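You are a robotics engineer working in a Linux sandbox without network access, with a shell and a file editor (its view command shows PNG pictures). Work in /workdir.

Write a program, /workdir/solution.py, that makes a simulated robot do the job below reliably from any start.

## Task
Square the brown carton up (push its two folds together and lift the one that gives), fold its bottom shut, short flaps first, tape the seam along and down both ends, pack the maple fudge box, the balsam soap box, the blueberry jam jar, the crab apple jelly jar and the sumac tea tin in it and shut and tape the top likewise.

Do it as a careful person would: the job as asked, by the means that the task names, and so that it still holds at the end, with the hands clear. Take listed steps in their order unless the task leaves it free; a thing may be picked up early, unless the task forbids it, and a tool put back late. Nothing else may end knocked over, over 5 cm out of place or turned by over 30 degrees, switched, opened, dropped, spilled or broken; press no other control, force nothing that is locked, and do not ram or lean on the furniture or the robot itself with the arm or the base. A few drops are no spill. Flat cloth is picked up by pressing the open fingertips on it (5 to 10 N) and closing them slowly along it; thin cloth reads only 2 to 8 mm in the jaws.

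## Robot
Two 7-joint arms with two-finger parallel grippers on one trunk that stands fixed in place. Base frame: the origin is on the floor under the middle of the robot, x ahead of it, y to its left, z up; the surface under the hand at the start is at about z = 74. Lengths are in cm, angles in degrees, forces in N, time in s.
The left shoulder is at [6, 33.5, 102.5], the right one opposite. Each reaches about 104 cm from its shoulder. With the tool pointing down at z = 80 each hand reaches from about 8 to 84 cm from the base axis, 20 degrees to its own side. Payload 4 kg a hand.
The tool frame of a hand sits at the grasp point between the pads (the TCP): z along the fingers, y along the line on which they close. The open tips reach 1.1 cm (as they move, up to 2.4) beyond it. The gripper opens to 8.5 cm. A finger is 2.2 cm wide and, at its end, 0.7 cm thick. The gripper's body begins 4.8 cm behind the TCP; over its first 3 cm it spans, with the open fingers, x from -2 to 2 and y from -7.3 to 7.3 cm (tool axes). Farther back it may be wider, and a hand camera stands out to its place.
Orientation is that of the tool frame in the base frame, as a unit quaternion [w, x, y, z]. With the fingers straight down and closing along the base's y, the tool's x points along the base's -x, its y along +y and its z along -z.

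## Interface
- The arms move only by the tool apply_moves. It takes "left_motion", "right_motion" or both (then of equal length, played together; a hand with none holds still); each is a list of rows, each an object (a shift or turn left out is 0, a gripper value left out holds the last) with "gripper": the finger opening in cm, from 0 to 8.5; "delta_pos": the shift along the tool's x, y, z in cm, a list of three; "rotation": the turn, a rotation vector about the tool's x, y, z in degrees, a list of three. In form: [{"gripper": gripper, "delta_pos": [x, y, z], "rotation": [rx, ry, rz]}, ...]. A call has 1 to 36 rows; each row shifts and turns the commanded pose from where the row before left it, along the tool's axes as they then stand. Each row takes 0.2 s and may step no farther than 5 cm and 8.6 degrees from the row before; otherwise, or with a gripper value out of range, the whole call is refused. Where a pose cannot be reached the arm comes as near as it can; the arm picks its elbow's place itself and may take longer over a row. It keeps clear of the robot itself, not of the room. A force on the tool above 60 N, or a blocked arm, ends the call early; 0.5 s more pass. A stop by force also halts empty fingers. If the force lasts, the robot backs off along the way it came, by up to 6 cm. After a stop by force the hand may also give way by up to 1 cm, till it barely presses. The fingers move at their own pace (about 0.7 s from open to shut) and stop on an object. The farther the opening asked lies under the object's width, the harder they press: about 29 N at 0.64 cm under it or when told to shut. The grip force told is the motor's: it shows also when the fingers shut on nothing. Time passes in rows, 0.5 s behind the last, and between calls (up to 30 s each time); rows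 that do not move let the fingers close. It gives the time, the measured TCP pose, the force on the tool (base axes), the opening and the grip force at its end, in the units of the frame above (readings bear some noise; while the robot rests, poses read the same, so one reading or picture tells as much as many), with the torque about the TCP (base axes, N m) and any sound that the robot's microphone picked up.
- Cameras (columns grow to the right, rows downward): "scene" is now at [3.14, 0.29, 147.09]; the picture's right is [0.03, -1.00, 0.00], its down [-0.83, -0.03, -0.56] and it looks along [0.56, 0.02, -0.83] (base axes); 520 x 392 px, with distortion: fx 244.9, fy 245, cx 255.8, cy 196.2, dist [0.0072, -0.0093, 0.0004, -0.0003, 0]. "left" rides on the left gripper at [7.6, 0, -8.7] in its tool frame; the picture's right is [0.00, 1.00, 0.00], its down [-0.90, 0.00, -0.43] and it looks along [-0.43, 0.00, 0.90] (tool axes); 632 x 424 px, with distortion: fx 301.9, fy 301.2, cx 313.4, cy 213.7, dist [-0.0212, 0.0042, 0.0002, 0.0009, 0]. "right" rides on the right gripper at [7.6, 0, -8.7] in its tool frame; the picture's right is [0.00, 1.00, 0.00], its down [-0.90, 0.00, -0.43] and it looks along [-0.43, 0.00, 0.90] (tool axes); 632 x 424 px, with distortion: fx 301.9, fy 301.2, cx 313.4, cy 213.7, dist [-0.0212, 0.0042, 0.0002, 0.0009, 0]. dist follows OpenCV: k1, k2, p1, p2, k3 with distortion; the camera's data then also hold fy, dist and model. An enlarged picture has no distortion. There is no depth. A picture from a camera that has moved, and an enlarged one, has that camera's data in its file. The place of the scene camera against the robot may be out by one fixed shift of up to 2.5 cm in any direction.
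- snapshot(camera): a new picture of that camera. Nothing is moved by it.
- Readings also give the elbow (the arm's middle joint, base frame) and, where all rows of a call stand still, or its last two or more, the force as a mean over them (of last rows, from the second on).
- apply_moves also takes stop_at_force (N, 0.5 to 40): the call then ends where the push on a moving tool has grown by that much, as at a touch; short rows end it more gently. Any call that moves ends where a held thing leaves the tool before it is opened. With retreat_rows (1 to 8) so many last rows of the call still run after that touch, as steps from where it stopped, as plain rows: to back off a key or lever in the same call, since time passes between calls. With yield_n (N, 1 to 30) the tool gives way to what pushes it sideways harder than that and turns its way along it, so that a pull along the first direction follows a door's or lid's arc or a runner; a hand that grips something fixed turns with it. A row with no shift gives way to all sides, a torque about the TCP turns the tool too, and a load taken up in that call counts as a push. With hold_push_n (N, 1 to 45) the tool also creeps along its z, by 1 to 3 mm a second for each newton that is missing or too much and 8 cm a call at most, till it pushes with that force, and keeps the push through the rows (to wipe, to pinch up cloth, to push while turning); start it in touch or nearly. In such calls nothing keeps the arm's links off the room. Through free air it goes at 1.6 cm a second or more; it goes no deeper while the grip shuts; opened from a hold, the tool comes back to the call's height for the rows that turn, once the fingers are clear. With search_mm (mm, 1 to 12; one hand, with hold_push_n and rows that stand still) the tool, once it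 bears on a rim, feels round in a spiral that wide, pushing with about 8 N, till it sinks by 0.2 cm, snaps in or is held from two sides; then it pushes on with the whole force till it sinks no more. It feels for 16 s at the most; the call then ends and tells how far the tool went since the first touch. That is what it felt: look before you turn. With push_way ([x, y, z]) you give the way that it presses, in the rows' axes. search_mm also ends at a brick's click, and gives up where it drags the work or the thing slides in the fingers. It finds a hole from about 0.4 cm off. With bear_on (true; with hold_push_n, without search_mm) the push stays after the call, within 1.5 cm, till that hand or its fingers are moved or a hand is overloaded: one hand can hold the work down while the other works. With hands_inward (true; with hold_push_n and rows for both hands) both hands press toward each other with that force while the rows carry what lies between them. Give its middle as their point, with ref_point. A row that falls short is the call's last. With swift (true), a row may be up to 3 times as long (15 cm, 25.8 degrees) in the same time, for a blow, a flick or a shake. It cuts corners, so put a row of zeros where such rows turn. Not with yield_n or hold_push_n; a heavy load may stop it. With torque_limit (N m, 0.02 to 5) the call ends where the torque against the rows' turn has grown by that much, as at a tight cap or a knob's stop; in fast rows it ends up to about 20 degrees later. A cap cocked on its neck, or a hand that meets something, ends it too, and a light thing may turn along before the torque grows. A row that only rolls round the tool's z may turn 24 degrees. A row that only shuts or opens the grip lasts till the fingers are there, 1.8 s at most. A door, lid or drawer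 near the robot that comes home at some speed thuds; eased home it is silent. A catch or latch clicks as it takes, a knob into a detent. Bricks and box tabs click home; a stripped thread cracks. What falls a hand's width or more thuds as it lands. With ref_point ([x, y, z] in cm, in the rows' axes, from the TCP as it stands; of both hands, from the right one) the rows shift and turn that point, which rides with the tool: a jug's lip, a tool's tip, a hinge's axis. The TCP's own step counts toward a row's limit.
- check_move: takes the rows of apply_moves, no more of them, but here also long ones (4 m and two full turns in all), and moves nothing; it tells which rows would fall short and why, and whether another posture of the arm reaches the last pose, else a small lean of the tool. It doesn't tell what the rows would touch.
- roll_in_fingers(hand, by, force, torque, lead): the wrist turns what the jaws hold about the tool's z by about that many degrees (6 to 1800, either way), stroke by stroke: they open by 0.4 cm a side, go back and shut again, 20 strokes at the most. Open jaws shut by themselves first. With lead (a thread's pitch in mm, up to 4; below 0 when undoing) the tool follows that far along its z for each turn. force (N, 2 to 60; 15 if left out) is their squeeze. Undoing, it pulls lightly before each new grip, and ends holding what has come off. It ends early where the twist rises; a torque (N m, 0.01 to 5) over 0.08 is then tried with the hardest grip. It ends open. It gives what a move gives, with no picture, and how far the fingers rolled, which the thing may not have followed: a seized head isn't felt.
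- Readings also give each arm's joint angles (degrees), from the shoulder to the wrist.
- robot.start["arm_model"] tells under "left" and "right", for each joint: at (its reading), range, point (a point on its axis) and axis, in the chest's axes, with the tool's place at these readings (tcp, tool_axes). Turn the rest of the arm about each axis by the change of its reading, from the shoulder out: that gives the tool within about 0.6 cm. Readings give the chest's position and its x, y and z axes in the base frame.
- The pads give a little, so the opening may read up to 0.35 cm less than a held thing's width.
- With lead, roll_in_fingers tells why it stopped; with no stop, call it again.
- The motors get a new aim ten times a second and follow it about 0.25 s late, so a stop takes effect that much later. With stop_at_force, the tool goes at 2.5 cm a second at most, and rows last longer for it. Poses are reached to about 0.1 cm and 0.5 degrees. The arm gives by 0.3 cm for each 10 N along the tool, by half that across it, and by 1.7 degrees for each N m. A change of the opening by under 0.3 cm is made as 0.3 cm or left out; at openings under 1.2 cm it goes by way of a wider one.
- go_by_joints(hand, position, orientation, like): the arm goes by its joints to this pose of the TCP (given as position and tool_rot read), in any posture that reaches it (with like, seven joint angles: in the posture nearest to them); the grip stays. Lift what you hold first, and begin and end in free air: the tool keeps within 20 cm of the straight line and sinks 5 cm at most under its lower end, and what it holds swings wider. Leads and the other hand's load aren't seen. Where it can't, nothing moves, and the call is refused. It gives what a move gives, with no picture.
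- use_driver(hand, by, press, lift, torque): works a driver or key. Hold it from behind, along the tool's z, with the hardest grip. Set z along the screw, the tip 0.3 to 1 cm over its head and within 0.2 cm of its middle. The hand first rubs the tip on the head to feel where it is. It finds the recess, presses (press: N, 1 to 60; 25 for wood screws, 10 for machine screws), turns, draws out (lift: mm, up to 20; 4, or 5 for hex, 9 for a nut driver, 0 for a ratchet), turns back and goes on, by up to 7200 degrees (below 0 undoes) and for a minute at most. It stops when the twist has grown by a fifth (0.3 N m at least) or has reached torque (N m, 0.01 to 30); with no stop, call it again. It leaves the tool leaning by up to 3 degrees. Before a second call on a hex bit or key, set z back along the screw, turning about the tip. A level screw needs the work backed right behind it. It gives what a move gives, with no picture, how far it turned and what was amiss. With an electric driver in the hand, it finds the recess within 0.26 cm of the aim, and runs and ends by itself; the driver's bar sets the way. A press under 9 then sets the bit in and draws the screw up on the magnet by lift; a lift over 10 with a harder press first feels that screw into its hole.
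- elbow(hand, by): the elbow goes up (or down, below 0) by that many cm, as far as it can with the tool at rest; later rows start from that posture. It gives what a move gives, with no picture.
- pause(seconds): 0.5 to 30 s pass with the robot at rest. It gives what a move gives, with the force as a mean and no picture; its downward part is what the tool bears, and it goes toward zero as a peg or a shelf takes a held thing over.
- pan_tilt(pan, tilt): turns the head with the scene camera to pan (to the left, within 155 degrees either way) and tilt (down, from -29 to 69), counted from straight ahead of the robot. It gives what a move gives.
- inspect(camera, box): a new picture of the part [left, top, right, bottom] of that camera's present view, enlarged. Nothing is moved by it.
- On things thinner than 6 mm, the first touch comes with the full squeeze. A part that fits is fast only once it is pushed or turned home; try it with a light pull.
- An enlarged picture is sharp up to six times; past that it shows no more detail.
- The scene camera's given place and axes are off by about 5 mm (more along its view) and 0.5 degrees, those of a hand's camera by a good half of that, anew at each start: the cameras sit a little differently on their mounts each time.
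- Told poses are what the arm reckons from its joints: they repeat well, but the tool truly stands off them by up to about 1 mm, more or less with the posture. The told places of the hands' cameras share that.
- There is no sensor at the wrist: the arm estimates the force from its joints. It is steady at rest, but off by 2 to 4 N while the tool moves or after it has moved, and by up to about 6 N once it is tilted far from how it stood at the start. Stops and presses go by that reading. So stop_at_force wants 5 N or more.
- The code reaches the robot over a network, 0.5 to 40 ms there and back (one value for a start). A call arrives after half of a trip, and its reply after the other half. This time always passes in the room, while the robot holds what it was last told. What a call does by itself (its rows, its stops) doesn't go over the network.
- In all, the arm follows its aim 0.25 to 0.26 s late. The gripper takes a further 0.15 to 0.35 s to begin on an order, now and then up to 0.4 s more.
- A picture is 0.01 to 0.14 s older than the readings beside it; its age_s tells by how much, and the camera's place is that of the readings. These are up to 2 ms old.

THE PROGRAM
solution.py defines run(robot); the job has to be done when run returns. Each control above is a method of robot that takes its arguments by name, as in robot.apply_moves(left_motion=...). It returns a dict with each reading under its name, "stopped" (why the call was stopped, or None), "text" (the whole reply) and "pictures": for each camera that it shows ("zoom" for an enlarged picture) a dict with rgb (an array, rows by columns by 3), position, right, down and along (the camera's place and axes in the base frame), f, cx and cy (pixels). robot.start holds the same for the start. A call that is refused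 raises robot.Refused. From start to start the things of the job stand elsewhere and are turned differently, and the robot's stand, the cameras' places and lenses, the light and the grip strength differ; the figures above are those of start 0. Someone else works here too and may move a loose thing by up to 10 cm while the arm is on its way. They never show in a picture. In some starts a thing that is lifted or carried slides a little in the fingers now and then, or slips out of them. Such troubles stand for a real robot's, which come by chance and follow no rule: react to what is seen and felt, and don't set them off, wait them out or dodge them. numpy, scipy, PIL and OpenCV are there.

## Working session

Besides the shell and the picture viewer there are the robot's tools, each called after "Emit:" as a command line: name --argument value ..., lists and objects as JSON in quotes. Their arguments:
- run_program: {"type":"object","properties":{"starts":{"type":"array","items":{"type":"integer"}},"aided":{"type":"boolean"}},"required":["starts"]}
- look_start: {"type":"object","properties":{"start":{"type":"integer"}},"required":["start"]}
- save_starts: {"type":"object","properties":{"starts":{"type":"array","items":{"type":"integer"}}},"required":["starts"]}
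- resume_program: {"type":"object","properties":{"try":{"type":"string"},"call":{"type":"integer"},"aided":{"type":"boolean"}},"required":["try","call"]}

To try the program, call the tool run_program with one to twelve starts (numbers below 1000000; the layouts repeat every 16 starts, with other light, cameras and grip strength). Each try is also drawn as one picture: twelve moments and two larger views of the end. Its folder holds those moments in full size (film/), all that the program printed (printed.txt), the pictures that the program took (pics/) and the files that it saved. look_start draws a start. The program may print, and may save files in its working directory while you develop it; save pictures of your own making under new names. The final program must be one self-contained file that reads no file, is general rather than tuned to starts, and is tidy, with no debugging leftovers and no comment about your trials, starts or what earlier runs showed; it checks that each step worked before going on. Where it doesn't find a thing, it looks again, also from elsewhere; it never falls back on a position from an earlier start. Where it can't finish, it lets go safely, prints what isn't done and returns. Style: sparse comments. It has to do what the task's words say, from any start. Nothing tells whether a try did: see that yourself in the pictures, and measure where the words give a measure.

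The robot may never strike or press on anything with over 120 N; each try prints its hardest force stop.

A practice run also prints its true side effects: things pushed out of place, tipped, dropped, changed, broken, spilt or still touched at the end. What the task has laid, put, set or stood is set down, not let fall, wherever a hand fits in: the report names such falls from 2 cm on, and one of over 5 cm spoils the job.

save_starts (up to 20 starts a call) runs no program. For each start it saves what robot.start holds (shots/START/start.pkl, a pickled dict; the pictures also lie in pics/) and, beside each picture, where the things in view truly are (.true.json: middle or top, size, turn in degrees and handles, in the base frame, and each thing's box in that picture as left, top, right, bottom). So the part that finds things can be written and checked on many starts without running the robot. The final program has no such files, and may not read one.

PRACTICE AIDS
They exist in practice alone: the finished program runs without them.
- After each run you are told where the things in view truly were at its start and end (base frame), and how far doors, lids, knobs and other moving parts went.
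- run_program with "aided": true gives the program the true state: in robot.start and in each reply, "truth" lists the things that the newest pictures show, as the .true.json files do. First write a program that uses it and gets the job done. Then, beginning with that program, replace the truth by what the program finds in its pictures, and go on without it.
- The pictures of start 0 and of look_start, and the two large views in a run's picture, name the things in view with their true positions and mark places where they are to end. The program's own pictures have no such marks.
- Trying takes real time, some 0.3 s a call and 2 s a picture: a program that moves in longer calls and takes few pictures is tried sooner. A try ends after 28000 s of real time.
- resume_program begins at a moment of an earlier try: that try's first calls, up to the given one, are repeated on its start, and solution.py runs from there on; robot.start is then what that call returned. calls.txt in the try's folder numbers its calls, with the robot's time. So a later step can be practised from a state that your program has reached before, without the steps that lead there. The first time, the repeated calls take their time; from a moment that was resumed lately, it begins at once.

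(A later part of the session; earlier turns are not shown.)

```bash
cd /workdir && sed -n 1,450p src/d_job.py
```

```text
def flap_axes(out, angle):
    """Along a flap of the wall that faces out, and its outer normal, when folded in by the angle."""
    return UP * cosd(angle) - out * sind(angle), out * cosd(angle) + UP * sind(angle)


class Body(namedtuple('Body', 'half depth below above rise upright')):
    """The carton between the hands: half its width and depth, its reach below and above the middle of its walls,
    the hands' height over that middle, and the roll at which it stands upright."""

    def corners(self, roll):
        return A([[s, 0, z] for s in (-self.depth, self.depth) for z in (-self.below, self.above)]) @ rot(Y, roll).T


class Job:
    def __init__(self, robot):
        self.hands = Hands(robot)
        self.eyes = Eyes(robot, self.hands)
        self.packed = {}
        self.gun_back = None

    def expect(self, holds, trouble, kind=Trouble):
        if not holds:
            raise kind(trouble)

    def retry(self, step):
        for _ in range(4):
            try:
                return step()
            except Miss as miss:
                print('Once more: %s.' % miss)
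                self.hands.back_off(*HANDS)
        return step()

    def expect_still(self, found, spot):
        self.expect(not found or found.near(spot, 2.2, 6), 'the carton has moved', Miss)

    def block(self, spot, half_s, half_l, top):
        self.hands.blocks['carton'] = at_height(spot.c, TABLE), rot(UP, spot.yaw), A([half_s, half_l, top - TABLE])

    def best(self, options):
        """Of options that map hands to paths, the one that the arms follow with the least strain."""
        costs = [sum(self.hands.cost(h, option[h]) for h in HANDS if h in option) + option.get('cost', 0)
                 for option in options]
        self.expect(np.isfinite(min(costs, default=np.inf)), 'the work is out of reach')
        return options[int(np.argmin(costs))]

    # The table

    def find_leaflet(self):
        self.leaflet = self.eyes.leaflet()
        if self.leaflet:
            axes = rot(UP, self.leaflet.yaw) @ rot(Y, 28)
            self.hands.blocks['leaflet'] = self.leaflet.at(-0.7) + axes[:, 2] * 15.3, axes, A([0.5, 21, 15.3])

    def find_goods(self):
        self.hands.park('left')
        self.goods = self.eyes.goods(self.goods)

    def find_carton(self):
        eyes, top = self.eyes, self.box.c[2] + FLAP
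        self.box = eyes.seek(lambda: eyes.sure(eyes.carton(self.box, HALF_LONG, HALF_WIDE, top), 0.42), 'the carton')
        self.block(self.box, HALF_LONG, HALF_WIDE, top)
        return self.box

    def survey(self):
        eyes = self.eyes
        self.hands.park(*HANDS)
        eyes.face(-5)
        self.find_leaflet()
        self.flat = eyes.seek(eyes.measure_cameras, 'the flat carton')
        self.block(self.flat, TALL / 2 + FLAP, (LONG + WIDE) / 2, TABLE + 1.3)
        self.find_leaflet()
        self.gun = eyes.seek(eyes.gun_from_above, 'the tape gun')
        self.goods = eyes.goods(GOODS)
        self.borders = eyes.borders([self.flat, *self.goods.values()])
        self.edge = self.borders[0].at(l=-12)[0]
        # The tape gun's whole way is in reach only along this line of places.
        nearest = np.clip(self.edge + 15.5, 40.5, 51)
        for x in np.linspace(max(47, nearest), nearest, 15):
            self.work = Spot([x, -10 + 0.95 * (49 - x), TABLE], 19.5 + 1.5 * (49 - x))
            if self.behind(Spot(at_height(self.work.c, ON_BOTTOM), self.work.yaw), 8 + 1.2 * (47 - x)) > 1.5:
                break
        self.middle = Spot([max(x, 44.5), -11, TABLE], 0)

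    def shift_needed(self):
        """How far the flat carton has to go to the left for the right hand to fit in beside the tape gun."""
        corners = np.vstack([prism(circle(5.35, GUN_HUB), 0, 0), prism(oblong(6.4, 1.1), 0, 0), [GUN_ROLLER]])
        s, l, _ = self.flat.local(self.gun.c + corners @ rot(UP, self.gun.yaw).T).T
        return max(l[np.abs(s) < 7.5] + 26.5, default=0)

    def tube_spot(self):
        """Where the squared tube will lie: it is drawn into easy reach while it opens."""
        p = self.flat.at(l=8.5 - np.clip(self.flat.at(l=8.5)[1] + 20, 0, 15))
        p[0] = np.clip(p[0], 42, max(48, self.edge + 16))
        tube = Spot(p, self.flat.yaw - np.clip(self.flat.yaw, -14, 14))
        room = self.hands.from_blocks(A([tube.at(TALL / 2 + FLAP, l) for l in (-13, 13)]), 'leaflet').min()
        return Spot(tube.at(-np.clip(2.5 - room, 0, 6)), tube.yaw)

    def room_left(self, p):
        """How far points lie from all that the carton and the low fingers will sweep."""
        tube, work, middle = self.tube_spot(), self.work, self.middle
        flat = Spot(self.flat.at(l=max(0, self.shift_needed())), self.flat.yaw)
        gaps = [outside(p, Spot(flat.at(l=22), flat.yaw), 6.5, 3.5),
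                norm((p - tube.at(-12, 13))[..., :2]) - 9, norm((p - work.c)[..., :2]) - 17,
                outside(p, middle, 18, HALF_LONG + 1.5), outside(p, Spot(middle.at(2.5, 19.5), 0), 3, 4.5),
                outside(p, work, HALF_LONG, HALF_WIDE) - 7]
        gaps += [outside(p, tube.toward(end, t), 15, HALF_LONG + 1.5)
                 for end in (middle, Spot(flat.at(l=7), flat.yaw)) for t in np.linspace(0, 1, 5)]
        return np.min(gaps, axis=0)

    def in_the_way(self, name):
        length, width, _ = GOODS[name]
        spot = self.goods[name]
        rim = [spot.at(s * length / 2, l * width / 2) for s in (-1, 1) for l in (-1, 1)]
        return self.room_left(A(rim)).min() if length > width else self.room_left(spot.c) - width / 2

    def free_places(self, name):
        """Where a good can stand out of the way, the nearest places first."""
        length = GOODS[name][0]
        p = A([[x, y, TABLE] for x in np.arange(self.edge + 7, 72) for y in range(-5, 50)])
        gaps = [self.room_left(p) - 1.5 - 0.6 * length, outside(p, self.flat, 13.5, 20.5) - 2 - 0.6 * length,
                19 - np.abs(norm(p[:, :2] - [6, 33.5]) - 46)]
        gaps += [side.local(p)[:, 0] - 2.5 - 0.6 * length for side in self.borders]
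        gaps += [from_good(p, other, spot) - 4.5 - length / 2 for other, spot in self.goods.items() if other != name]
        if self.leaflet:
            gaps.append(outside(p, Spot(self.leaflet.at(10), self.leaflet.yaw), 10, 21) - 9)
        room = np.min(gaps, axis=0)
        self.expect(room.max() > -1.5, 'no free place for the ' + name)
        order = np.argsort(norm(p - self.goods[name].c) + 30 * np.maximum(0, 0.5 - room))
        return p[order][room[order] > min(room.max(), 0) - 1]

    def make_room(self):
        for _ in range(10):
            name = min(self.goods, key=self.in_the_way)
            if self.in_the_way(name) < 0:
                self.set_aside(name)
                continue
            self.find_goods()
            if min(map(self.in_the_way, self.goods)) > -0.7:
                return
        raise Trouble('the goods stay in the way')

    # The goods

    def grasp_height(self, name):
        return 3.4 if GOODS[name][2] > 5 else 2.65

    def crowding(self, name, pose):
        """A cost for want of room round the open hand."""
        (p, R), half = pose, GOODS[name][1] / 2
        fingers = [[x, side * (half + y), z, 0] for side in (-1, 1)
                   for x, y, z in ((-1.1, 2, 1.5), (1.1, 2, 1.5), (-1.9, 4, -2.2), (1.9, 4, -2.2))]
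        balls = np.vstack([fingers, HAND_BALLS[5:]])
        low = p + balls[:, :3] @ R.T
        room = [(np.maximum(from_good(low, other, spot), low[:, 2] - TABLE - GOODS[other][2]) - balls[:, 3]).min()
                for other, spot in self.goods.items() if other != name]
        room += [self.hands.room_at(shifted(pose, UP * height)) for height in (0, 8)]
        return 3 * max(0, 1.5 - min(room)) ** 2

    def grasps(self, name, lean, onward):
        """Ways to look at a good from above, to take it and to carry it onward."""
        spot = self.goods[name]
        poses = [(at_height(spot.c, TABLE + self.grasp_height(name)), leaning(frame(spot.yaw + turn)[0], lean))
                 for turn in range(0, 360, 180 if 'box' in name else 30)]
        for pose in sorted(poses, key=lambda pose: self.crowding(name, pose) + 0.1 * pose[1][0, 0])[:6]:
            yield {'left': [shifted(pose, UP * 17), pose, shifted(pose, UP * 9)] + onward(pose),
                   'cost': self.crowding(name, pose)}

    def standing_up(self, name):
        """The same for a round good on its side: taken from its lid's end, it is turned up about the closing line."""
        spot, (_, width, height) = self.goods[name], GOODS[name]
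        places = self.free_places(name)[::15][:15] + UP * (height / 2 + 0.9)

        def awkward(end):
            stretch = norm(end[0] - end[1][:, 2] * 31 - self.hands.arm['left'].point[1])
            return self.crowding(name, end) + ((stretch - 52) / 15) ** 2 + norm(end[0] - spot.c) / 30

        for lean in (35, 22, 6):
            pose = spot.at(0.9, 0, width / 2 + 0.4), leaning(spot.s, lean)
            look = pose[0] + UP * 17, leaning(spot.s, 6)
            ends = [(p, leaning(frame(yaw)[0], max(lean - 90, -68))) for p in places for yaw in range(0, 360, 30)]
            for end in sorted(ends, key=awkward)[:10:2]:
                yield {'left': [look, pose, shifted(pose, UP * 9)] + self.down_to(end),
                       'cost': self.crowding(name, pose) + awkward(end) - lean / 20}

    def down_to(self, pose):
        return [shifted(pose, UP * height) for height in (9, 5.5, -0.4)]

    def pick(self, name, lean, onward):
        """Takes a good and gives its way onward, or None after a miss. One that has fallen over is stood up first."""
        hands, width = self.hands, GOODS[name][1]
        for _ in range(6):
            spot = self.goods[name]
            path = self.best(list(self.standing_up(name) if spot.tipped else self.grasps(name, lean, onward)))['left']
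            hands.travel('left', path, gap=8.5)
            found = self.eyes.good(name, self.goods)
            if not found:
                break
            self.goods[name] = found
            if found.tipped != spot.tipped or not found.near(spot, 3, 15):
                continue
            pose = path[1][0] + found.c - spot.c, rot(UP, found.yaw - spot.yaw) @ path[1][1]
            hands.go(left=shifted(pose, UP * 8), grip={'left': width + 2})
            if hands.move(left=pose, step=1.5, stop_at_force=12):
                hands.grip(left=width - 0.5)
            if not hands.holds('left') or abs(hands.gap('left') - width) > 0.5:
                hands.grip(left=width + 2)
                hands.go(left=shifted(hands.aim['left'], UP * 10))
                break
            way = [shifted(pose, UP * 9)] + path[3:]
            if not spot.tipped:
                return way
            if not self.put_down(name, way):
                break
        return None

    def place(self, name, over, down):
        """Carries a good over and feels its way down. What cannot be set down there goes back to where it stood."""
        hands, (_, width, height) = self.hands, GOODS[name]
        start, there = hands.aim['left'], False
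        if hands.move(left=over + down[:1], laden=True):
            # A good that has slid in the fingers touches down early.
            there = hands.feel_down('left', down[1:]) < min(5.4, height - 0.2) and hands.holds('left')
            if there or not hands.holds('left'):
                hands.grip(left=width + 1)
            up = [pose for pose in down[::-1] if pose[0][2] > hands.aim['left'][0][2] + 1]
            hands.move(left=up or down[0], step=2)
        if hands.holds('left'):
            level = max(hands.aim['left'][0][2] + 2, over[-1][0][2])
            hands.move(left=[(at_height(p, level), R) for p, R in (hands.aim['left'], start)], laden=True)
            hands.feel_down('left', [shifted(start, -UP * 0.4)])
            hands.grip(left=width + 1.5)
            hands.go(left=shifted(hands.aim['left'], UP * 10))
        return there

    def put_down(self, name, way):
        there = self.place(name, way[:2], way[2:])
        if there:
            self.hands.go(left=shifted(way[-1], UP * 11))
            self.goods[name] = Spot(at_height(way[-1][0], TABLE), self.goods[name].yaw)
        return there

    def set_aside(self, name):
        def onward(pose):
            return self.down_to((self.free_places(name)[0] + UP * self.grasp_height(name), pose[1]))

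        way = self.pick(name, 12, onward)
        if not (way and self.put_down(name, way)):
            self.find_goods()

    def put_in(self, name, s, l, side, lean):
        """s and l are the place along and across the seam; the camera's side and the lean keep the hand inside."""
        box = self.find_carton()
        if not box.near(self.work, 3, 8):
            box = self.retry(lambda: self.take_by_flap(lambda box: []))
            self.let_flap_go()
            self.hands.park('right')
        inward = frame(box.yaw + side)[0]
        floor = TABLE + CARD + (0.4 if abs(s) > 3 else 0)
        end, rim = at_height(box.at(s, l), floor + self.grasp_height(name)), ON_BOTTOM + FLAP - floor
        down = [(end + inward * shy + UP * height, leaning(inward, lean * part)) for shy, height, part in (
            (2, rim + 4, 0.2), (1.5, rim - 3, 0.5), (0, 8, 1), (0, -0.4, 1))]

        def onward(pose):
            high = at_height(pose[0], down[0][0][2]) - X * max(0, pose[0][0] - 60) * 0.5
            return [(high, pose[1])] + down

        way = self.pick(name, lean, onward)
        if way:
            there = self.place(name, way[:2], down)
            if norm(self.hands.aim['left'][0] - down[0][0]) > 2:
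                self.hands.travel('left', down[:1])
            self.hands.grip(left=8.5)
            found = self.eyes.in_carton(name, box, self.packed)
            if found or there:
                self.packed[name] = found or Spot(end, box.yaw)
                del self.goods[name]
        self.hands.park('left')

    def pack(self):
        """The boxes go to the ends, where the short flaps dip in, and the tall things across the middle."""
        slots = ((-7.25, 0, 0, 12), (7.75, 0, 180, 12), (1.0, 0, 180, 12), (-1.0, -5.4, 90, 22), (-1.0, 5.4, -90, 22))
        for name, slot in zip(GOODS, slots):
            for _ in range(5):
                self.put_in(name, *slot)
                if name in self.packed:
                    break
                self.find_goods()
            self.expect(name in self.packed, 'the %s is not packed' % name)

    # Squaring the carton up

    def shift_flat(self, by):
        hands, flat = self.hands, self.flat
        down = touching(flat.at(z=1.1), UP, leaning(-flat.l, 10), 8.5)
        slid = shifted(down, flat.l * by - UP * 0.7)
        hands.travel('right', [shifted(down, UP * 12), down, slid], gap=8.5)
        hands.go(right=shifted(down, UP * 0.3), step=2)
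        hands.bear('right', 10)
        hands.go(right=shifted(hands.aim['right'], flat.l * by), step=0.5, hold_push_n=10)
        hands.lift_off('right', 4)
        hands.park('right')
        self.flat = self.eyes.seek(self.eyes.flat_from_above, 'the flat carton')

    def square(self):
        hands, gap = self.hands, 5.0

        def edge(p, out, lean):
            R = leaning(out, lean)
            return p - R[:, 2] * tip_reach(gap) + R[:, 0] * 1.1, R

        def fingers(angle, push, rise=0.0):
            """The fingertips' inner edges lie in the two folds, pushed together by a little more than fits."""
            flat, tube = self.flat, self.tube_spot()
            bottom = Spot(flat.at(l=8.5), flat.yaw).toward(tube, 1 - cosd(angle))
            lean = np.interp(angle, [50, 90], [9, 20])
            l = bottom.l
            left = bottom.at(0, 12 - push + np.interp(angle, [50, 90], [0, 0.4]), 0.42 + 2.2 * (sind(lean) - sind(9)))
            right = bottom.at(0, -12 - WIDE * cosd(angle) + push, 0.38 + WIDE * sind(angle) + rise)
            return {'left': edge(left, l, lean), 'right': edge(right, -l, np.interp(angle, [0, 60], [15, 20]))}

        def through(*stages):
            return {h: [stage[h] for stage in stages] for h in HANDS}

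        def above(by):
            return {h: (p + (UP - X * np.clip(p[0] / 20 - 3, 0, 0.6) * (by > 5)) * by, R)
                    for h, (p, R) in fingers(2, -1).items()}

        def come():
            found = self.eyes.seek(self.eyes.flat_from_above, 'the flat carton')
            if not found.near(self.flat, 1, 2):
                self.flat = found
                self.block(self.flat, TALL / 2 + FLAP, (LONG + WIDE) / 2, TABLE + 1.3)
                self.make_room()
            if self.shift_needed() > 0.5:
                self.shift_flat(self.shift_needed())
            plan = through(above(17), above(0), fingers(45, 0), fingers(90, 0))
            for hand in HANDS:
                hands.travel(hand, plan[hand], gap=8.5)
            found = self.eyes.flat(self.flat)
            self.expect(found and found.near(self.flat, 1.5, 4), 'the carton has moved', Miss)
            self.flat = found
            hands.go(**above(2.5), grip={h: gap for h in HANDS})
            self.expect(hands.move(**above(0), step=0.8, stop_at_force=10), 'a hand came down on the carton', Miss)
            self.expect_still(self.eyes.flat_from_above(), self.flat)

        self.retry(come)
        free = {h: hands.force(h) for h in HANDS}

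        def pushing():
            return sum(SIDE[h] * (hands.force(h) - free[h]) @ self.flat.l for h in HANDS) / 2

        hands.go(**through(fingers(2, 0.3), fingers(2, 0.3, 1.5), fingers(2, 0.9, 1.5)), step=0.35)
        preload = [8, 15, 30, 60, 90], [0.9, 0.75, 0.4, 0.2, 0.15]
        hands.go(**through(*(fingers(a, np.interp(a, *preload)) for a in range(10, 36, 5))), step=0.7)
        self.expect(1 < pushing() < 17, 'the carton does not open')
        hands.go(**through(*(fingers(a, np.interp(a, *preload)) for a in range(40, 91, 5))), step=1.2)
        tube = self.tube_spot()
        self.tube = Spot(tube.at(z=HALF_WIDE), tube.yaw)

    def lock(self):
        """Folds the left short flap of the bottom in, which keeps the tube square, while the right hand holds it."""
        hands, tube = self.hands, self.tube
        top = tube.c[2] + HALF_WIDE
        self.block(tube, TALL / 2 + FLAP, HALF_LONG, top)

        def on_top(l, side, height, gap):
            return touching(tube.at(0, l, HALF_WIDE + height), UP, leaning(side * tube.l, 20), gap)

        def press(hand, l, gap, newtons):
            hands.go(**{hand: [on_top(l, SIDE[hand], 2.5, gap), on_top(l, SIDE[hand], 0.3, gap)]}, step=2,
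                     grip={hand: gap})
            height = hands.bear(hand, newtons) - on_top(l, SIDE[hand], 0, gap)[0][2]
            self.expect(abs(height) < 1, 'the carton is not squared')

        hands.go(right=shifted(hands.aim['right'], -UP * 0.5), step=0.3)
        corner = hands.aim['right'][0][2]
        hands.move(right=hands.aim['right'], rest=5, hold_push_n=14, bear_on=True)
        hands.settle('right')
        self.expect(hands.pose('right')[0][2] > corner - 1.5, 'the carton slipped from the right hand')
        p, R = hands.aim['left']
        hands.go(left=[(p + tube.l * 2, R), (p + tube.l * 4 + UP * 19, R)], step=2.5)
        press('left', 10, 5, 10)
        p, R = hands.pose('right')
        hands.go(right=(p - R[:, 2] * 3, R), step=1)
        hands.settle('right')
        press('right', -1, 7, 17)
        hands.lift_off('left')
        hands.go(left=on_top(19, 1, 5, 5), grip={'left': 0})

        def finger(angle, heading):
            along = -tube.s * cosd(angle) - tube.l * sind(angle)
            n = tube.l * cosd(angle) - tube.s * sind(angle)
            w, pitch = np.interp(angle, [0, 120], heading), np.interp(angle, [0, 30, 90], [48, 45, 28])
            level = tube.s * sind(w) - tube.l * cosd(w)
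            R = tool(level * cosd(pitch) - UP * sind(pitch), np.cross(level, UP))
            return touching(tube.at(-4.7, LONG / 2, -3.6) + along * 6.3 + n * CARD, n, R, 0)

        options = []
        for heading, last, cost in (((25, 60), 125, 0), ((10, 45), 112, 0.5), ((0, 35), 105, 1)):
            fold = [finger(a, heading) for a in np.linspace(-12, last, 14)]
            near = shifted(fold[0], tube.l * 3 + UP * 4)
            options.append({'left': [shifted(near, tube.l * 2 + tube.s * 4 + UP * 13), near] + fold, 'cost': cost})
        path = self.best(options)['left']
        hands.travel('left', path)
        hands.go(left=path[1:], step=2, rest=3)
        hands.go(left=path[-2::-1], step=3)
        hands.lift_off('right', 4)

    # Turning the carton over between both hands

    def clamp(self, body, spot, roll, tilt, lift, apart):
        """Both hands on the walls that face left and right. They rock on their fingertips' edges as they tilt."""
        middle = at_height(spot.c, TABLE + lift - body.corners(roll)[:, 2].min())
        axes, poses = rot(UP, spot.yaw) @ rot(Y, roll), {}
        for hand in HANDS:
            n = Y * SIDE[hand]
            R = tool(-n * cosd(tilt) - UP * sind(tilt), n * sind(tilt) - UP * cosd(tilt))
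            face = n * (body.half + apart) + UP * body.rise + np.sign(tilt) * 1.1 * (UP + R[:, 0])
            poses[hand] = middle + axes @ (face - R[:, 2] * tip_reach(6)), axes @ R
        return poses

    def roll_plan(self, body, start, done, roll, yaw):
        """Stages are the carton's spot and roll, the hands' tilt, the lift and the hands' distance from the walls."""
        def tilt(angle):
            return np.interp(abs(angle), [0, 60, 120, 180], [30, 0, 0, -30])

        middle, squeeze = Spot(self.middle.c, yaw), -0.7
        stages = [(start, done, 2.2 * tilt(done), lift, apart) for lift, apart in ((10, 4), (0, 2.5), (0, squeeze))]
        stages += [(start.toward(middle, t), done, (2.2 - 1.2 * t) * tilt(done), 1.5, squeeze)
                   for t in np.linspace(0, 1, 6)]
        stages += [(middle, a, tilt(a), 1.5, squeeze) for a in np.linspace(done, roll, abs(roll - done) // 10 + 1)[1:]]
        stages += [(middle, roll, tilt(roll), lift, apart) for lift, apart in ((-0.05, squeeze), (0, 2), (4, 6))]
        poses = [self.clamp(body, *stage) for stage in stages]
        return {'stages': stages, **{h: [pose[h] for pose in poses] for h in HANDS}}

    def find_resting(self, body, spot, rolls):
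        """The carton's spot and which of the rolls it rests at, or None."""
        found = []
        for roll in rolls:
            s, _, z = body.corners(roll).T
            outline = np.ptp(s) / 2, body.half, TABLE + np.ptp(z)
            prior = Spot(at_height(spot.at(s.mean()), TABLE - z.min()), spot.yaw)
            hull, score = self.eyes.carton(prior, *outline, lying=(roll - body.upright) % 180 != 0)
            found.append((score, roll, hull, Spot(hull.at(-s.mean()), hull.yaw), outline))
        score, roll, hull, spot, outline = max(found, key=lambda f: f[0])
        if score < 0.38:
            return None
```

```bash
cd /workdir && sed -n 450,866p src/d_job.py
```

```text
            return None
        self.block(hull, *outline)
        return spot, roll

    def roll_over(self, body, spot, ends):
        """Where the carton slips out on the way, the hands take it again as it has come to rest."""
        hands, rolls = self.hands, [0]

        def attempt():
            nonlocal spot, rolls
            spot, done = self.eyes.seek(lambda: self.find_resting(body, spot, rolls), 'the carton')
            if abs(done) == ends[0][0]:
                return
            plan = self.best([self.roll_plan(body, spot, done, *end) for end in ends if done * end[0] >= 0])

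            def part(a, b):
                return {h: plan[h][a:b] for h in HANDS}

            for hand in HANDS:
                hands.travel(hand, plan[hand], gap=6)
            self.expect(hands.move(**part(1, 2), step=2.5, stop_at_force=14), 'a hand came down on the carton', Miss)
            found = self.find_resting(body, spot, [done])
            self.expect_still(found and found[0], spot)
            free = {h: hands.force(h) for h in HANDS}
            hands.go(**part(2, 3), step=0.6, rest=1)
            pressing = min(SIDE[h] * (hands.force(h) - free[h]) @ spot.l for h in HANDS)
            self.expect(pressing > 4, 'the hands missed the carton', Miss)
            whole = (hands.move(**part(3, -3), step=2, turn=5, laden=True)
                     and hands.move(**part(-3, -2), step=0.5, rest=1, laden=True))
            reached = -1 if whole else np.argmin([steps(hands.aim['left'], pose, 0.5, 2) for pose in plan['left']])
            spot, roll = plan['stages'][reached][:2]
            rolls = [rest for rest in range(-180, 181, 90) if abs(rest - roll) < 62]
            for apart, lift, step in ((2.7, 0, 0.6), (4, 4, 3.5)):
                hands.go(**{h: shifted(hands.aim[h], spot.l * SIDE[h] * apart + UP * lift) for h in HANDS},
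                         step=step, grip={h: 6 for h in HANDS})
            self.block(spot, 14, body.half, TABLE + np.ptp(body.corners(roll)[:, 2]))
            self.expect(whole, 'the carton slipped from the hands', Miss)

        self.retry(attempt)
        return spot

    def stand_up(self):
        body = Body(HALF_LONG, TALL / 2 + FLAP, HALF_WIDE, HALF_WIDE, 1.5, 90)
        spot = self.roll_over(body, self.tube, [(90, 0), (90, -10)])
        self.box = Spot(at_height(spot.c, ON_FLAPS), spot.yaw + 90)

    def turn_over(self):
        body = Body(HALF_WIDE, HALF_LONG, TALL / 2 + FLAP + 0.1, TALL / 2 + CARD / 2, -2, 0)
        spot = self.roll_over(body, self.box, [(roll, yaw) for roll in (180, -180) for yaw in (5, -5)])
        self.box = Spot(at_height(spot.c, ON_BOTTOM), spot.yaw)
        self.hands.park(*HANDS)

    # Folding the flaps

    def take_by_flap(self, after):
        """The right hand pinches a long flap and draws the carton to its working place."""
        hands, box = self.hands, self.find_carton()
        goal = Spot(at_height(self.work.c, box.c[2]), self.work.yaw)
        if box.near(goal, 1.2, 2.5):
            goal = box
        options = []
        for side in (1, -1):
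            spots = [box.toward(goal, t) for t in np.linspace(0, 1, 9)]
            drag = [(spot.at(0, -8.67, 4.9), leaning(side * spot.s, 0)) for spot in spots]
            options.append({'right': [shifted(drag[0], UP * 7.5)] + drag + [shifted(drag[-1], UP * 7)] + after(goal)})
        path = self.best(options)['right']
        hands.travel('right', path, gap=6)
        self.expect(hands.move(right=path[1], step=1.5, stop_at_force=8), 'a hand came down on the flap', Miss)
        hands.grip(right=0)
        self.expect(0.15 < hands.gap('right') < 0.8, 'the right hand missed the flap', Miss)
        self.expect(hands.move(right=path[2:10], step=2, turn=5, laden=True), 'the flap slipped', Miss)
        self.box = goal
        self.expect(self.find_carton().near(goal, 1.5, 4), 'the carton has moved', Miss)
        return self.box

    def let_flap_go(self):
        self.hands.grip(right=2.5)
        self.hands.go(right=shifted(self.hands.aim['right'], UP * 7), step=2.5)

    def shut(self):
        """Short flaps first. Ends with the left hand holding both long flaps down at the near end."""
        hands = self.hands

        def on_edge(box, angle, lift=0.0):
            """Pressing on the flap's edge folds it without pushing the light carton away."""
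            along, n = flap_axes(-box.l, angle)
            R, reach = leaning(-box.l, 25), FLAP - np.interp(angle, [15, 45], [0.35, 0.1])
            if angle <= 55:
                return box.at(3, -8.67, lift) + along * reach - R[:, 2] * tip_reach(6), R
            return touching(box.at(3, -8.67, lift) + along * 6.8 + n * CARD / 2, n, R, 6)

        def right_flap(box):
            return [on_edge(box, 0, 2.5)] + [on_edge(box, a) for a in (0, 25, 50, 70, 90)]

        hands.park(*HANDS)
        box = self.retry(lambda: self.take_by_flap(right_flap))

        def short_flap(end):
            R, poses = leaning(-box.s, 10 + 10 * end), []
            for angle in np.linspace(-15, 135 if self.packed and end < 0 else 138, 11):
                along, n = flap_axes(end * box.s, angle)
                poses.append(touching(box.at(end * LONG / 2, 2.2, -0.4) + along * 6.8 + n * CARD, n, R, 0))
            high = box.c[2] + FLAP + 4
            return [(at_height(poses[0][0], high), R)] + poses + [(at_height(poses[-1][0], high), R)]

        def on_tips(lift):
            return touching(box.at(0, 4.5, lift - 0.3), UP, leaning(box.l, 0), 8.5)

        def astride(angle, lift=0.0):
            along, n = flap_axes(box.l, angle)
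            p = box.at(-8.5, 8.67 - 3.5, lift) + along * np.interp(angle, [30, 90], [6.8, 5.17]) + n * CARD / 2
            return touching(p, UP, leaning(-box.s, 30), 7)

        far, near = short_flap(1), short_flap(-1)
        passing = (box.at(0, 4.5, FLAP + 4), leaning(-box.s, 10))
        left_flap = [astride(-12, 4.5)] + [astride(a) for a in range(-12, 91, 6)]
        hands.travel('left', far + near + [on_tips(12), on_tips(0), on_tips(12)] + left_flap
                     + self.aside(box, astride(90)), gap=0)
        hands.go(left=far[1:-1], step=2, rest=2)
        hands.go(left=[far[-1], passing, near[0]])
        hands.go(left=near[1:-1], step=2, rest=2)
        hands.go(left=[near[-1], on_tips(12)])
        hands.go(left=on_tips(5), grip={'left': 8.5}, rest=3)
        hands.go(left=on_tips(0), step=1.2)

        self.let_flap_go()
        hands.go(right=on_edge(box, 0, 2.5), grip={'right': 6})
        hands.go(right=[on_edge(box, a) for a in range(0, 51, 5)], step=0.7)
        hands.go(left=[on_tips(12), left_flap[0]], grip={'left': 7})
        hands.go(right=[on_edge(box, a) for a in range(60, 91, 10)], step=1)
        level = hands.bear('right', 18) - on_edge(box, 90)[0][2]
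        self.expect(abs(level) < 0.8, 'the right long flap is not down')
        hands.go(left=left_flap[1:], step=1.2)
        level = hands.bear('left', 20) - astride(90)[0][2]
        self.expect(abs(level) < 0.8, 'the left long flap is not down')
        hands.lift_off('right')
        hands.go(right=shifted(hands.aim['right'], UP * 5 - box.l * 8))
        self.block(box, HALF_LONG, HALF_WIDE, box.c[2] + 0.3)

    def aside(self, box, pose):
        """From astride the seam to the left long flap, out of the tape gun's way."""
        press = touching(box.at(0, 6.8, CARD / 2), UP, leaning(box.l, 26), 5)
        return [shifted(pose, UP * 4), (pose[0] + UP * 5 + box.l * 9, between(pose, press, 0.5)[1]),
                shifted(press, UP * 4 + box.l * 3), shifted(press, UP * 0.4)]

    # Taping

    def gun_pose(self, origin, axes):
        return origin + axes @ GUN_GRASP, axes @ leaning(X, 0)

    def roller_at(self, p, n, way, pitch, cant=0):
        """The roller touches p on a face with the normal n and rolls along way; pitch 0 is nose straight in."""
        axes = np.column_stack([-n, -way, np.cross(n, way)]) @ rot(X, cant) @ rot(UP, -pitch)
        return self.gun_pose(p + n * 1.2 - axes @ GUN_ROLLER, axes)

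    def on_far(self, box, depth, below, pitch, cant):
        return self.roller_at(box.at(HALF_LONG - depth, 0, CARD / 2 - below), box.s, UP, pitch, cant)

    def behind(self, box, cant):
        """The room between the right wrist and the leaflet while the tape is set on the far wall."""
        p, R = self.on_far(box, -1.2, TAIL, -88, cant)
        return self.hands.from_blocks(p - R[:, 2] * 31, 'leaflet') - 5

    def cant(self, box):
        """Steering the roller a little lifts the wrist away from the leaflet."""
        return next((cant for cant in range(0, 16, 2) if self.behind(box, cant) > 1.5), 16)

    def raising(self, gun, turn, end):
        """The grip cannot bear the gun lying flat, so it is tipped up with its nose on the table."""
        ring = A([[cosd(a), sind(a), 0] for a in range(0, 360, 15)])
        hull = np.vstack([GUN_ROLLER + 1.2 * ring - 2.5 * UP, at_height(GUN_HUB, -2.5) + 5.35 * ring,
                          [[5, -2.4, -2.8], [5, 3.2, -2.8], [21.5, -3.6, -2.8], [22.5, -2, -2.8]]])
        start, poses = gun.at(GUN_GRASP[0]), []
        for t in np.linspace(0, 1, 9):
            axes = rot(UP, gun.yaw + turn * t) @ rot([1, 0.5, 0], 62 * t)
            origin = start + (end - start) * t - axes @ GUN_GRASP
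            poses.append(self.gun_pose(at_height(origin, TABLE - (hull @ axes.T)[:, 2].min()), axes))
        return poses

    def gun_ways(self, gun, box):
        """Ways to take the gun up to the far end of the seam, to lay the tape and to come back."""
        top = box.at(z=CARD / 2)
        far, near, s = top + box.s * HALF_LONG, top - box.s * HALF_LONG, box.s
        ready = self.on_far(box, -1.4, -2, -88, self.cant(box))
        seam = [self.on_far(box, 1, TAIL, -88, self.cant(box)), self.roller_at(far, UP, -s, -20),
                self.roller_at(near, UP, -s, -30), self.roller_at(near - s * 1.6 - UP * TAIL, -s, -UP, 12),
                self.roller_at(near - s * 4 + UP * 5, -s, -UP, 45)]
        for turn in (-30, -50, -70):
            for back in (0, 10):
                grasp = gun.at(GUN_GRASP[0])
                end = A([min(grasp[0], 48) - back * 0.5, np.clip(grasp[1], -60, -50), 0])
                tip = self.raising(gun, turn - gun.yaw + 5, end)
                hang = shifted(tip[-1], UP * 5)
                beside = self.roller_at(top - box.l * 17 - s * 2 + UP * 2, UP, -s, 0)
                beside = beside[0], rot(UP, -25) @ beside[1]
                there = [hang, beside]
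                yield {'right': [shifted(tip[0], UP * 20)] + tip + there + [ready] + seam + (tip + there)[::-1],
                       'tip': tip, 'there': there}

    def watch_gun(self):
        slip = self.eyes.gun_in_hand()
        if slip is not None:
            self.slip = slip - self.as_taken
        return slip is not None and np.all(np.abs(self.slip) < [3, 1, 3, 20])

    def carry_gun(self, poses, step=0.8, turn=4):
        """Moves the gun as if it sat in the fingers just as it was taken."""
        def made_up_for(pose):
            axes = pose[1] @ leaning(X, 0).T
            hub, axes = pose[0] + axes @ (GUN_HUB - GUN_GRASP), axes @ rot(Y, -self.slip[3])
            return self.gun_pose(hub - axes @ (GUN_HUB + self.slip[:3]), axes)

        if not self.hands.move(right=[made_up_for(pose) for pose in poses], step=step, turn=turn, laden=True):
            self.expect(self.hands.holds('right'), 'the tape gun slipped out', Miss)
            raise Trouble('the tape gun is held up: %s' % (self.hands.now['stopped'] or 'out of reach'))

    def slide_gun_home(self):
        """The gun is turned only once it is clear of the carton."""
        hands, home = self.hands, self.gun_home

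        def ways(gun):
            turn, middle = wrap(home.yaw - gun.yaw), A([8.5, 0, 0])
            for by in (turn, turn - 360 * np.sign(turn)):
                for side in (1, -1):
                    slide = []
                    for t in np.linspace(0, 1, 13):
                        axes = rot(UP, gun.yaw + by * max(0, 1.5 * t - 0.5))
                        p = gun.at(*middle) + (home.at(*middle) - gun.at(*middle)) * min(1, 1.5 * t)
                        slide.append((p + axes @ (GUN_GRASP - middle), axes @ leaning(side * X, 0)))
                    yield {'right': [shifted(slide[0], UP * 20)] + slide, 'cost': abs(by) / 90 - side}

        path = self.best(list(ways(self.gun)))['right']
        hands.travel('right', path, gap=6.5)
        gun = self.eyes.gun(self.gun) or self.gun
        path = min(ways(gun), key=lambda way: sum(steps(way['right'][k], path[k], 1, 5) for k in (0, 7)))['right']
        hands.go(right=shifted(path[1], UP * 7))
        if hands.move(right=path[1], step=1.5, stop_at_force=12):
            hands.grip(right=0)
            if 1.7 < hands.gap('right') < 2.6 and hands.move(right=path[2:], step=1.5, turn=6, laden=True):
                self.gun = home
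            hands.grip(right=6.5)

    def tip_gun_flat(self):
        """A gun that stands on its edge is pushed over at the top of its roll."""
        hands, gun, options = self.hands, self.gun, []
        for yaw in range(0, 360, 90):
            push = [(gun.at(11.5, l * np.sign(gun.tipped), 8), leaning(frame(gun.yaw + yaw)[0], 0)) for l in (-7, 3)]
            options.append({'right': [shifted(push[0], UP * 14)] + push + [shifted(push[1], UP * 10)],
                            'cost': max(0, 1 - hands.room_at(push[0]))})
        path = self.best(options)['right']
        hands.travel('right', path, gap=0)
        if hands.move(right=path[1], step=1.5, stop_at_force=10):
            hands.move(right=path[2], step=0.6, stop_at_force=15)

    def tidy_gun(self):
        """Sees to it that the gun lies flat in its place, also after it has slipped."""
        for _ in range(6):
            self.hands.withdraw('right')
            self.gun = self.eyes.gun_as_it_lies(self.gun)
            self.gun_home = self.gun_home or self.gun
            self.expect(self.gun.tipped != 180, 'the tape gun lies upside down')
            if self.gun.tipped:
                self.tip_gun_flat()
            elif norm(self.gun.c - self.gun_home.c) > 2.5 or abs(wrap(self.gun.yaw - self.gun_home.yaw)) > 12:
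                self.slide_gun_home()
            else:
                return
        raise Trouble('the tape gun is not back in its place')

    def take_gun(self):
        hands, before = self.hands, self.gun
        hands.travel('right', self.best(list(self.gun_ways(before, self.box)))['right'], gap=6.5)
        self.gun = self.eyes.gun(before) or before
        self.expect(self.gun is not before and self.gun.near(before, 3, 10), 'the tape gun has moved', Miss)
        plan = min(self.gun_ways(self.gun, self.box),
                   key=lambda way: hands.arm['right'].follow(way['right'], hands.joints('right')[None])[0])
        hands.go(right=shifted(plan['tip'][0], UP * 7))
        self.expect(hands.move(right=plan['tip'][0], step=1.5, stop_at_force=12), 'a hand came down on the gun', Miss)
        hands.grip(right=0)
        self.as_taken, self.slip = self.eyes.gun_in_hand(), np.zeros(4)
        taken = 1.7 < hands.gap('right') < 2.6 and self.as_taken is not None and norm(self.as_taken[:3]) < 1.2
        self.expect(taken, 'the right hand missed the tape gun', Miss)
        self.gun_home, self.gun_back = self.gun_home or self.gun, plan['there'][:1] + plan['tip'][::-1]
        self.beside = plan['there'][1]
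        self.carry_gun(plan['tip'][1:], 2, 8)
        self.carry_gun(plan['there'], 3, 8)

    def put_gun_back(self):
        self.watch_gun()
        self.carry_gun(self.gun_back[:1], 3, 8)
        self.watch_gun()
        self.carry_gun(self.gun_back[1:], 2, 8)

    def feel_wall(self, pose_at, twist):
        """Brings the roller to a wall until the gun twists that much; tells how far in from its expected place."""
        hands, across = self.hands, self.box.l
        free = hands.torque('right') @ across
        for depth in np.arange(-1.0, 1.9, 0.3):
            self.carry_gun([pose_at(depth)], 3)
            grown = (hands.torque('right') @ across - free) / twist
            if grown > 1:
                return depth - min(0.35 * (grown - 1), 0.3)
        return 1.0

    def lay_tape(self, firmer):
        """Up the far wall, along the seam and down the near wall. True if the tape was heard to run all the way."""
        hands, box = self.hands, self.box
        s, top, cant = box.s, box.at(z=CARD / 2), self.cant(box)
        far, near = top + s * HALF_LONG, top - s * HALF_LONG

        def runs(poses, step):
            hands.heard = ''
            self.carry_gun(poses, step)
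            return 'rip' in hands.heard

        def on_far(depth, below=TAIL):
            return self.on_far(box, depth, below, -88, cant)

        def on_top(along, pitch, depth=0.65):
            return self.roller_at(top + s * along - UP * (depth + firmer), UP, -s, pitch)

        def on_near(depth, below=1.5, pitch=12):
            return self.roller_at(near + s * depth - UP * below, -s, -UP, pitch)

        self.carry_gun([on_far(-1.4, -2)], 3, 8)
        self.watch_gun()
        self.carry_gun([on_far(-1.3)], 2)
        wall = self.feel_wall(on_far, -0.35)
        # The fingers give under the roller's push, so the push has to deepen on the way.
        deep = wall + firmer
        up = [on_far(deep + 1.1), on_far(deep + 1.35, TAIL - 1), self.on_far(box, deep + 2, 0, -84, cant / 2)]
        if not runs(up, 0.7):
            self.carry_gun([on_far(-1.4, -2), self.beside], 3, 8)
            return False
        corner = far - s * (wall - 0.1)
        self.carry_gun([self.roller_at(corner - n * (1.7 - 1.05 * t), n, way, -84 + 63 * t, cant * (1 - t) / 2)
                        for t in np.linspace(0, 1, 7)[1:] for way, n in [flap_axes(s, 90 * t)]])
        self.watch_gun()
        along = runs([on_top(3, -20)], 0.8)
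        if abs(box.local(hands.pose('left')[0])[1]) < 5.5:
            aside = self.aside(box, hands.pose('left'))
            hands.lift_off('left', 4)
            hands.go(left=aside[1:], grip={'left': 5})
            hands.bear('left', 22)
        self.watch_gun()
        end = -HALF_LONG - wall + 0.1
        along &= runs([on_top(-5, -22), on_top(end, -28), on_top(end - 1, -30, 0.5)], 0.8)
        self.carry_gun([on_near(-wall - 1.6, -0.6, 50), on_near(-wall - 1.6, -0.6)], 0.8, 6)
        self.watch_gun()
        self.carry_gun([on_near(-wall - 1.5)])
        deep = self.feel_wall(lambda depth: on_near(depth - wall), 0.22) - wall + firmer
        down = runs([on_near(deep + 0.4), on_near(deep + 0.75, TAIL)], 0.5)
        # Drawing the gun away parts the tape.
        self.carry_gun([on_near(deep - 1.5, TAIL, 20), on_near(deep - 2.5, 1, 35), on_near(deep - 3, -5, 45)], 1.5, 6)
        self.carry_gun([self.beside], 3, 8)
        return along and down

    def tape(self):
        hands, heard, seen, passes = self.hands, False, False, 0
        self.gun_home = None
        for _ in range(7):
            try:
                self.take_gun()
                while not heard and passes < 3 and self.watch_gun():
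                    heard = self.lay_tape(0.15 * passes)
                    passes += 1
                self.put_gun_back()
            except Miss as miss:
                print('Once more: %s.' % miss)
            hands.grip(right=5)
            self.gun_back = None
            self.tidy_gun()
            if heard or passes == 3:
                seen = self.eyes.taped(self.box)
                if seen or passes == 3:
                    break
                print('Once more: the tape does not show all the way.')
                heard = False
        hands.lift_off('left', 4)
        hands.go(left=shifted(hands.aim['left'], self.box.l * 8 + UP * 4))
        hands.park('left')
        self.expect(heard or seen, 'the tape does not take')

    def let_go(self):
        """Puts the tape gun down if it is held, and takes the hands away."""
        hands = self.hands
        try:
            if self.gun_back and hands.holds('right'):
                hands.settle('right')
                hands.move(right=shifted(hands.aim['right'], UP * 10), step=1, laden=True)
                self.carry_gun([self.beside], 2)
                self.put_gun_back()
                hands.grip(right=5)
            hands.back_off(*HANDS)
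        except (Trouble, hands.robot.Refused) as trouble:
            print('The hands stay where they are: %s.' % trouble)

    def steps(self):
        return [('finding the things', self.survey), ('making room', self.make_room),
                ('squaring the carton up', self.square), ('folding the first short flap', self.lock),
                ('standing the carton up', self.stand_up), ('shutting the bottom', self.shut),
                ('taping the bottom', self.tape), ('turning the carton over', self.turn_over),
                ('packing', self.pack), ('shutting the top', self.shut), ('taping the top', self.tape)]


def run(robot):
    job = Job(robot)
    steps = job.steps()
    for i, (name, step) in enumerate(steps):
        try:
            step()
        except Exception as trouble:
            print('Stopped while %s: %s.' % (name, trouble))
            print('Not done: %s.' % ', '.join(name for name, _ in steps[i:]))
            job.let_go()
            return
    print('The carton is packed and taped.')
```

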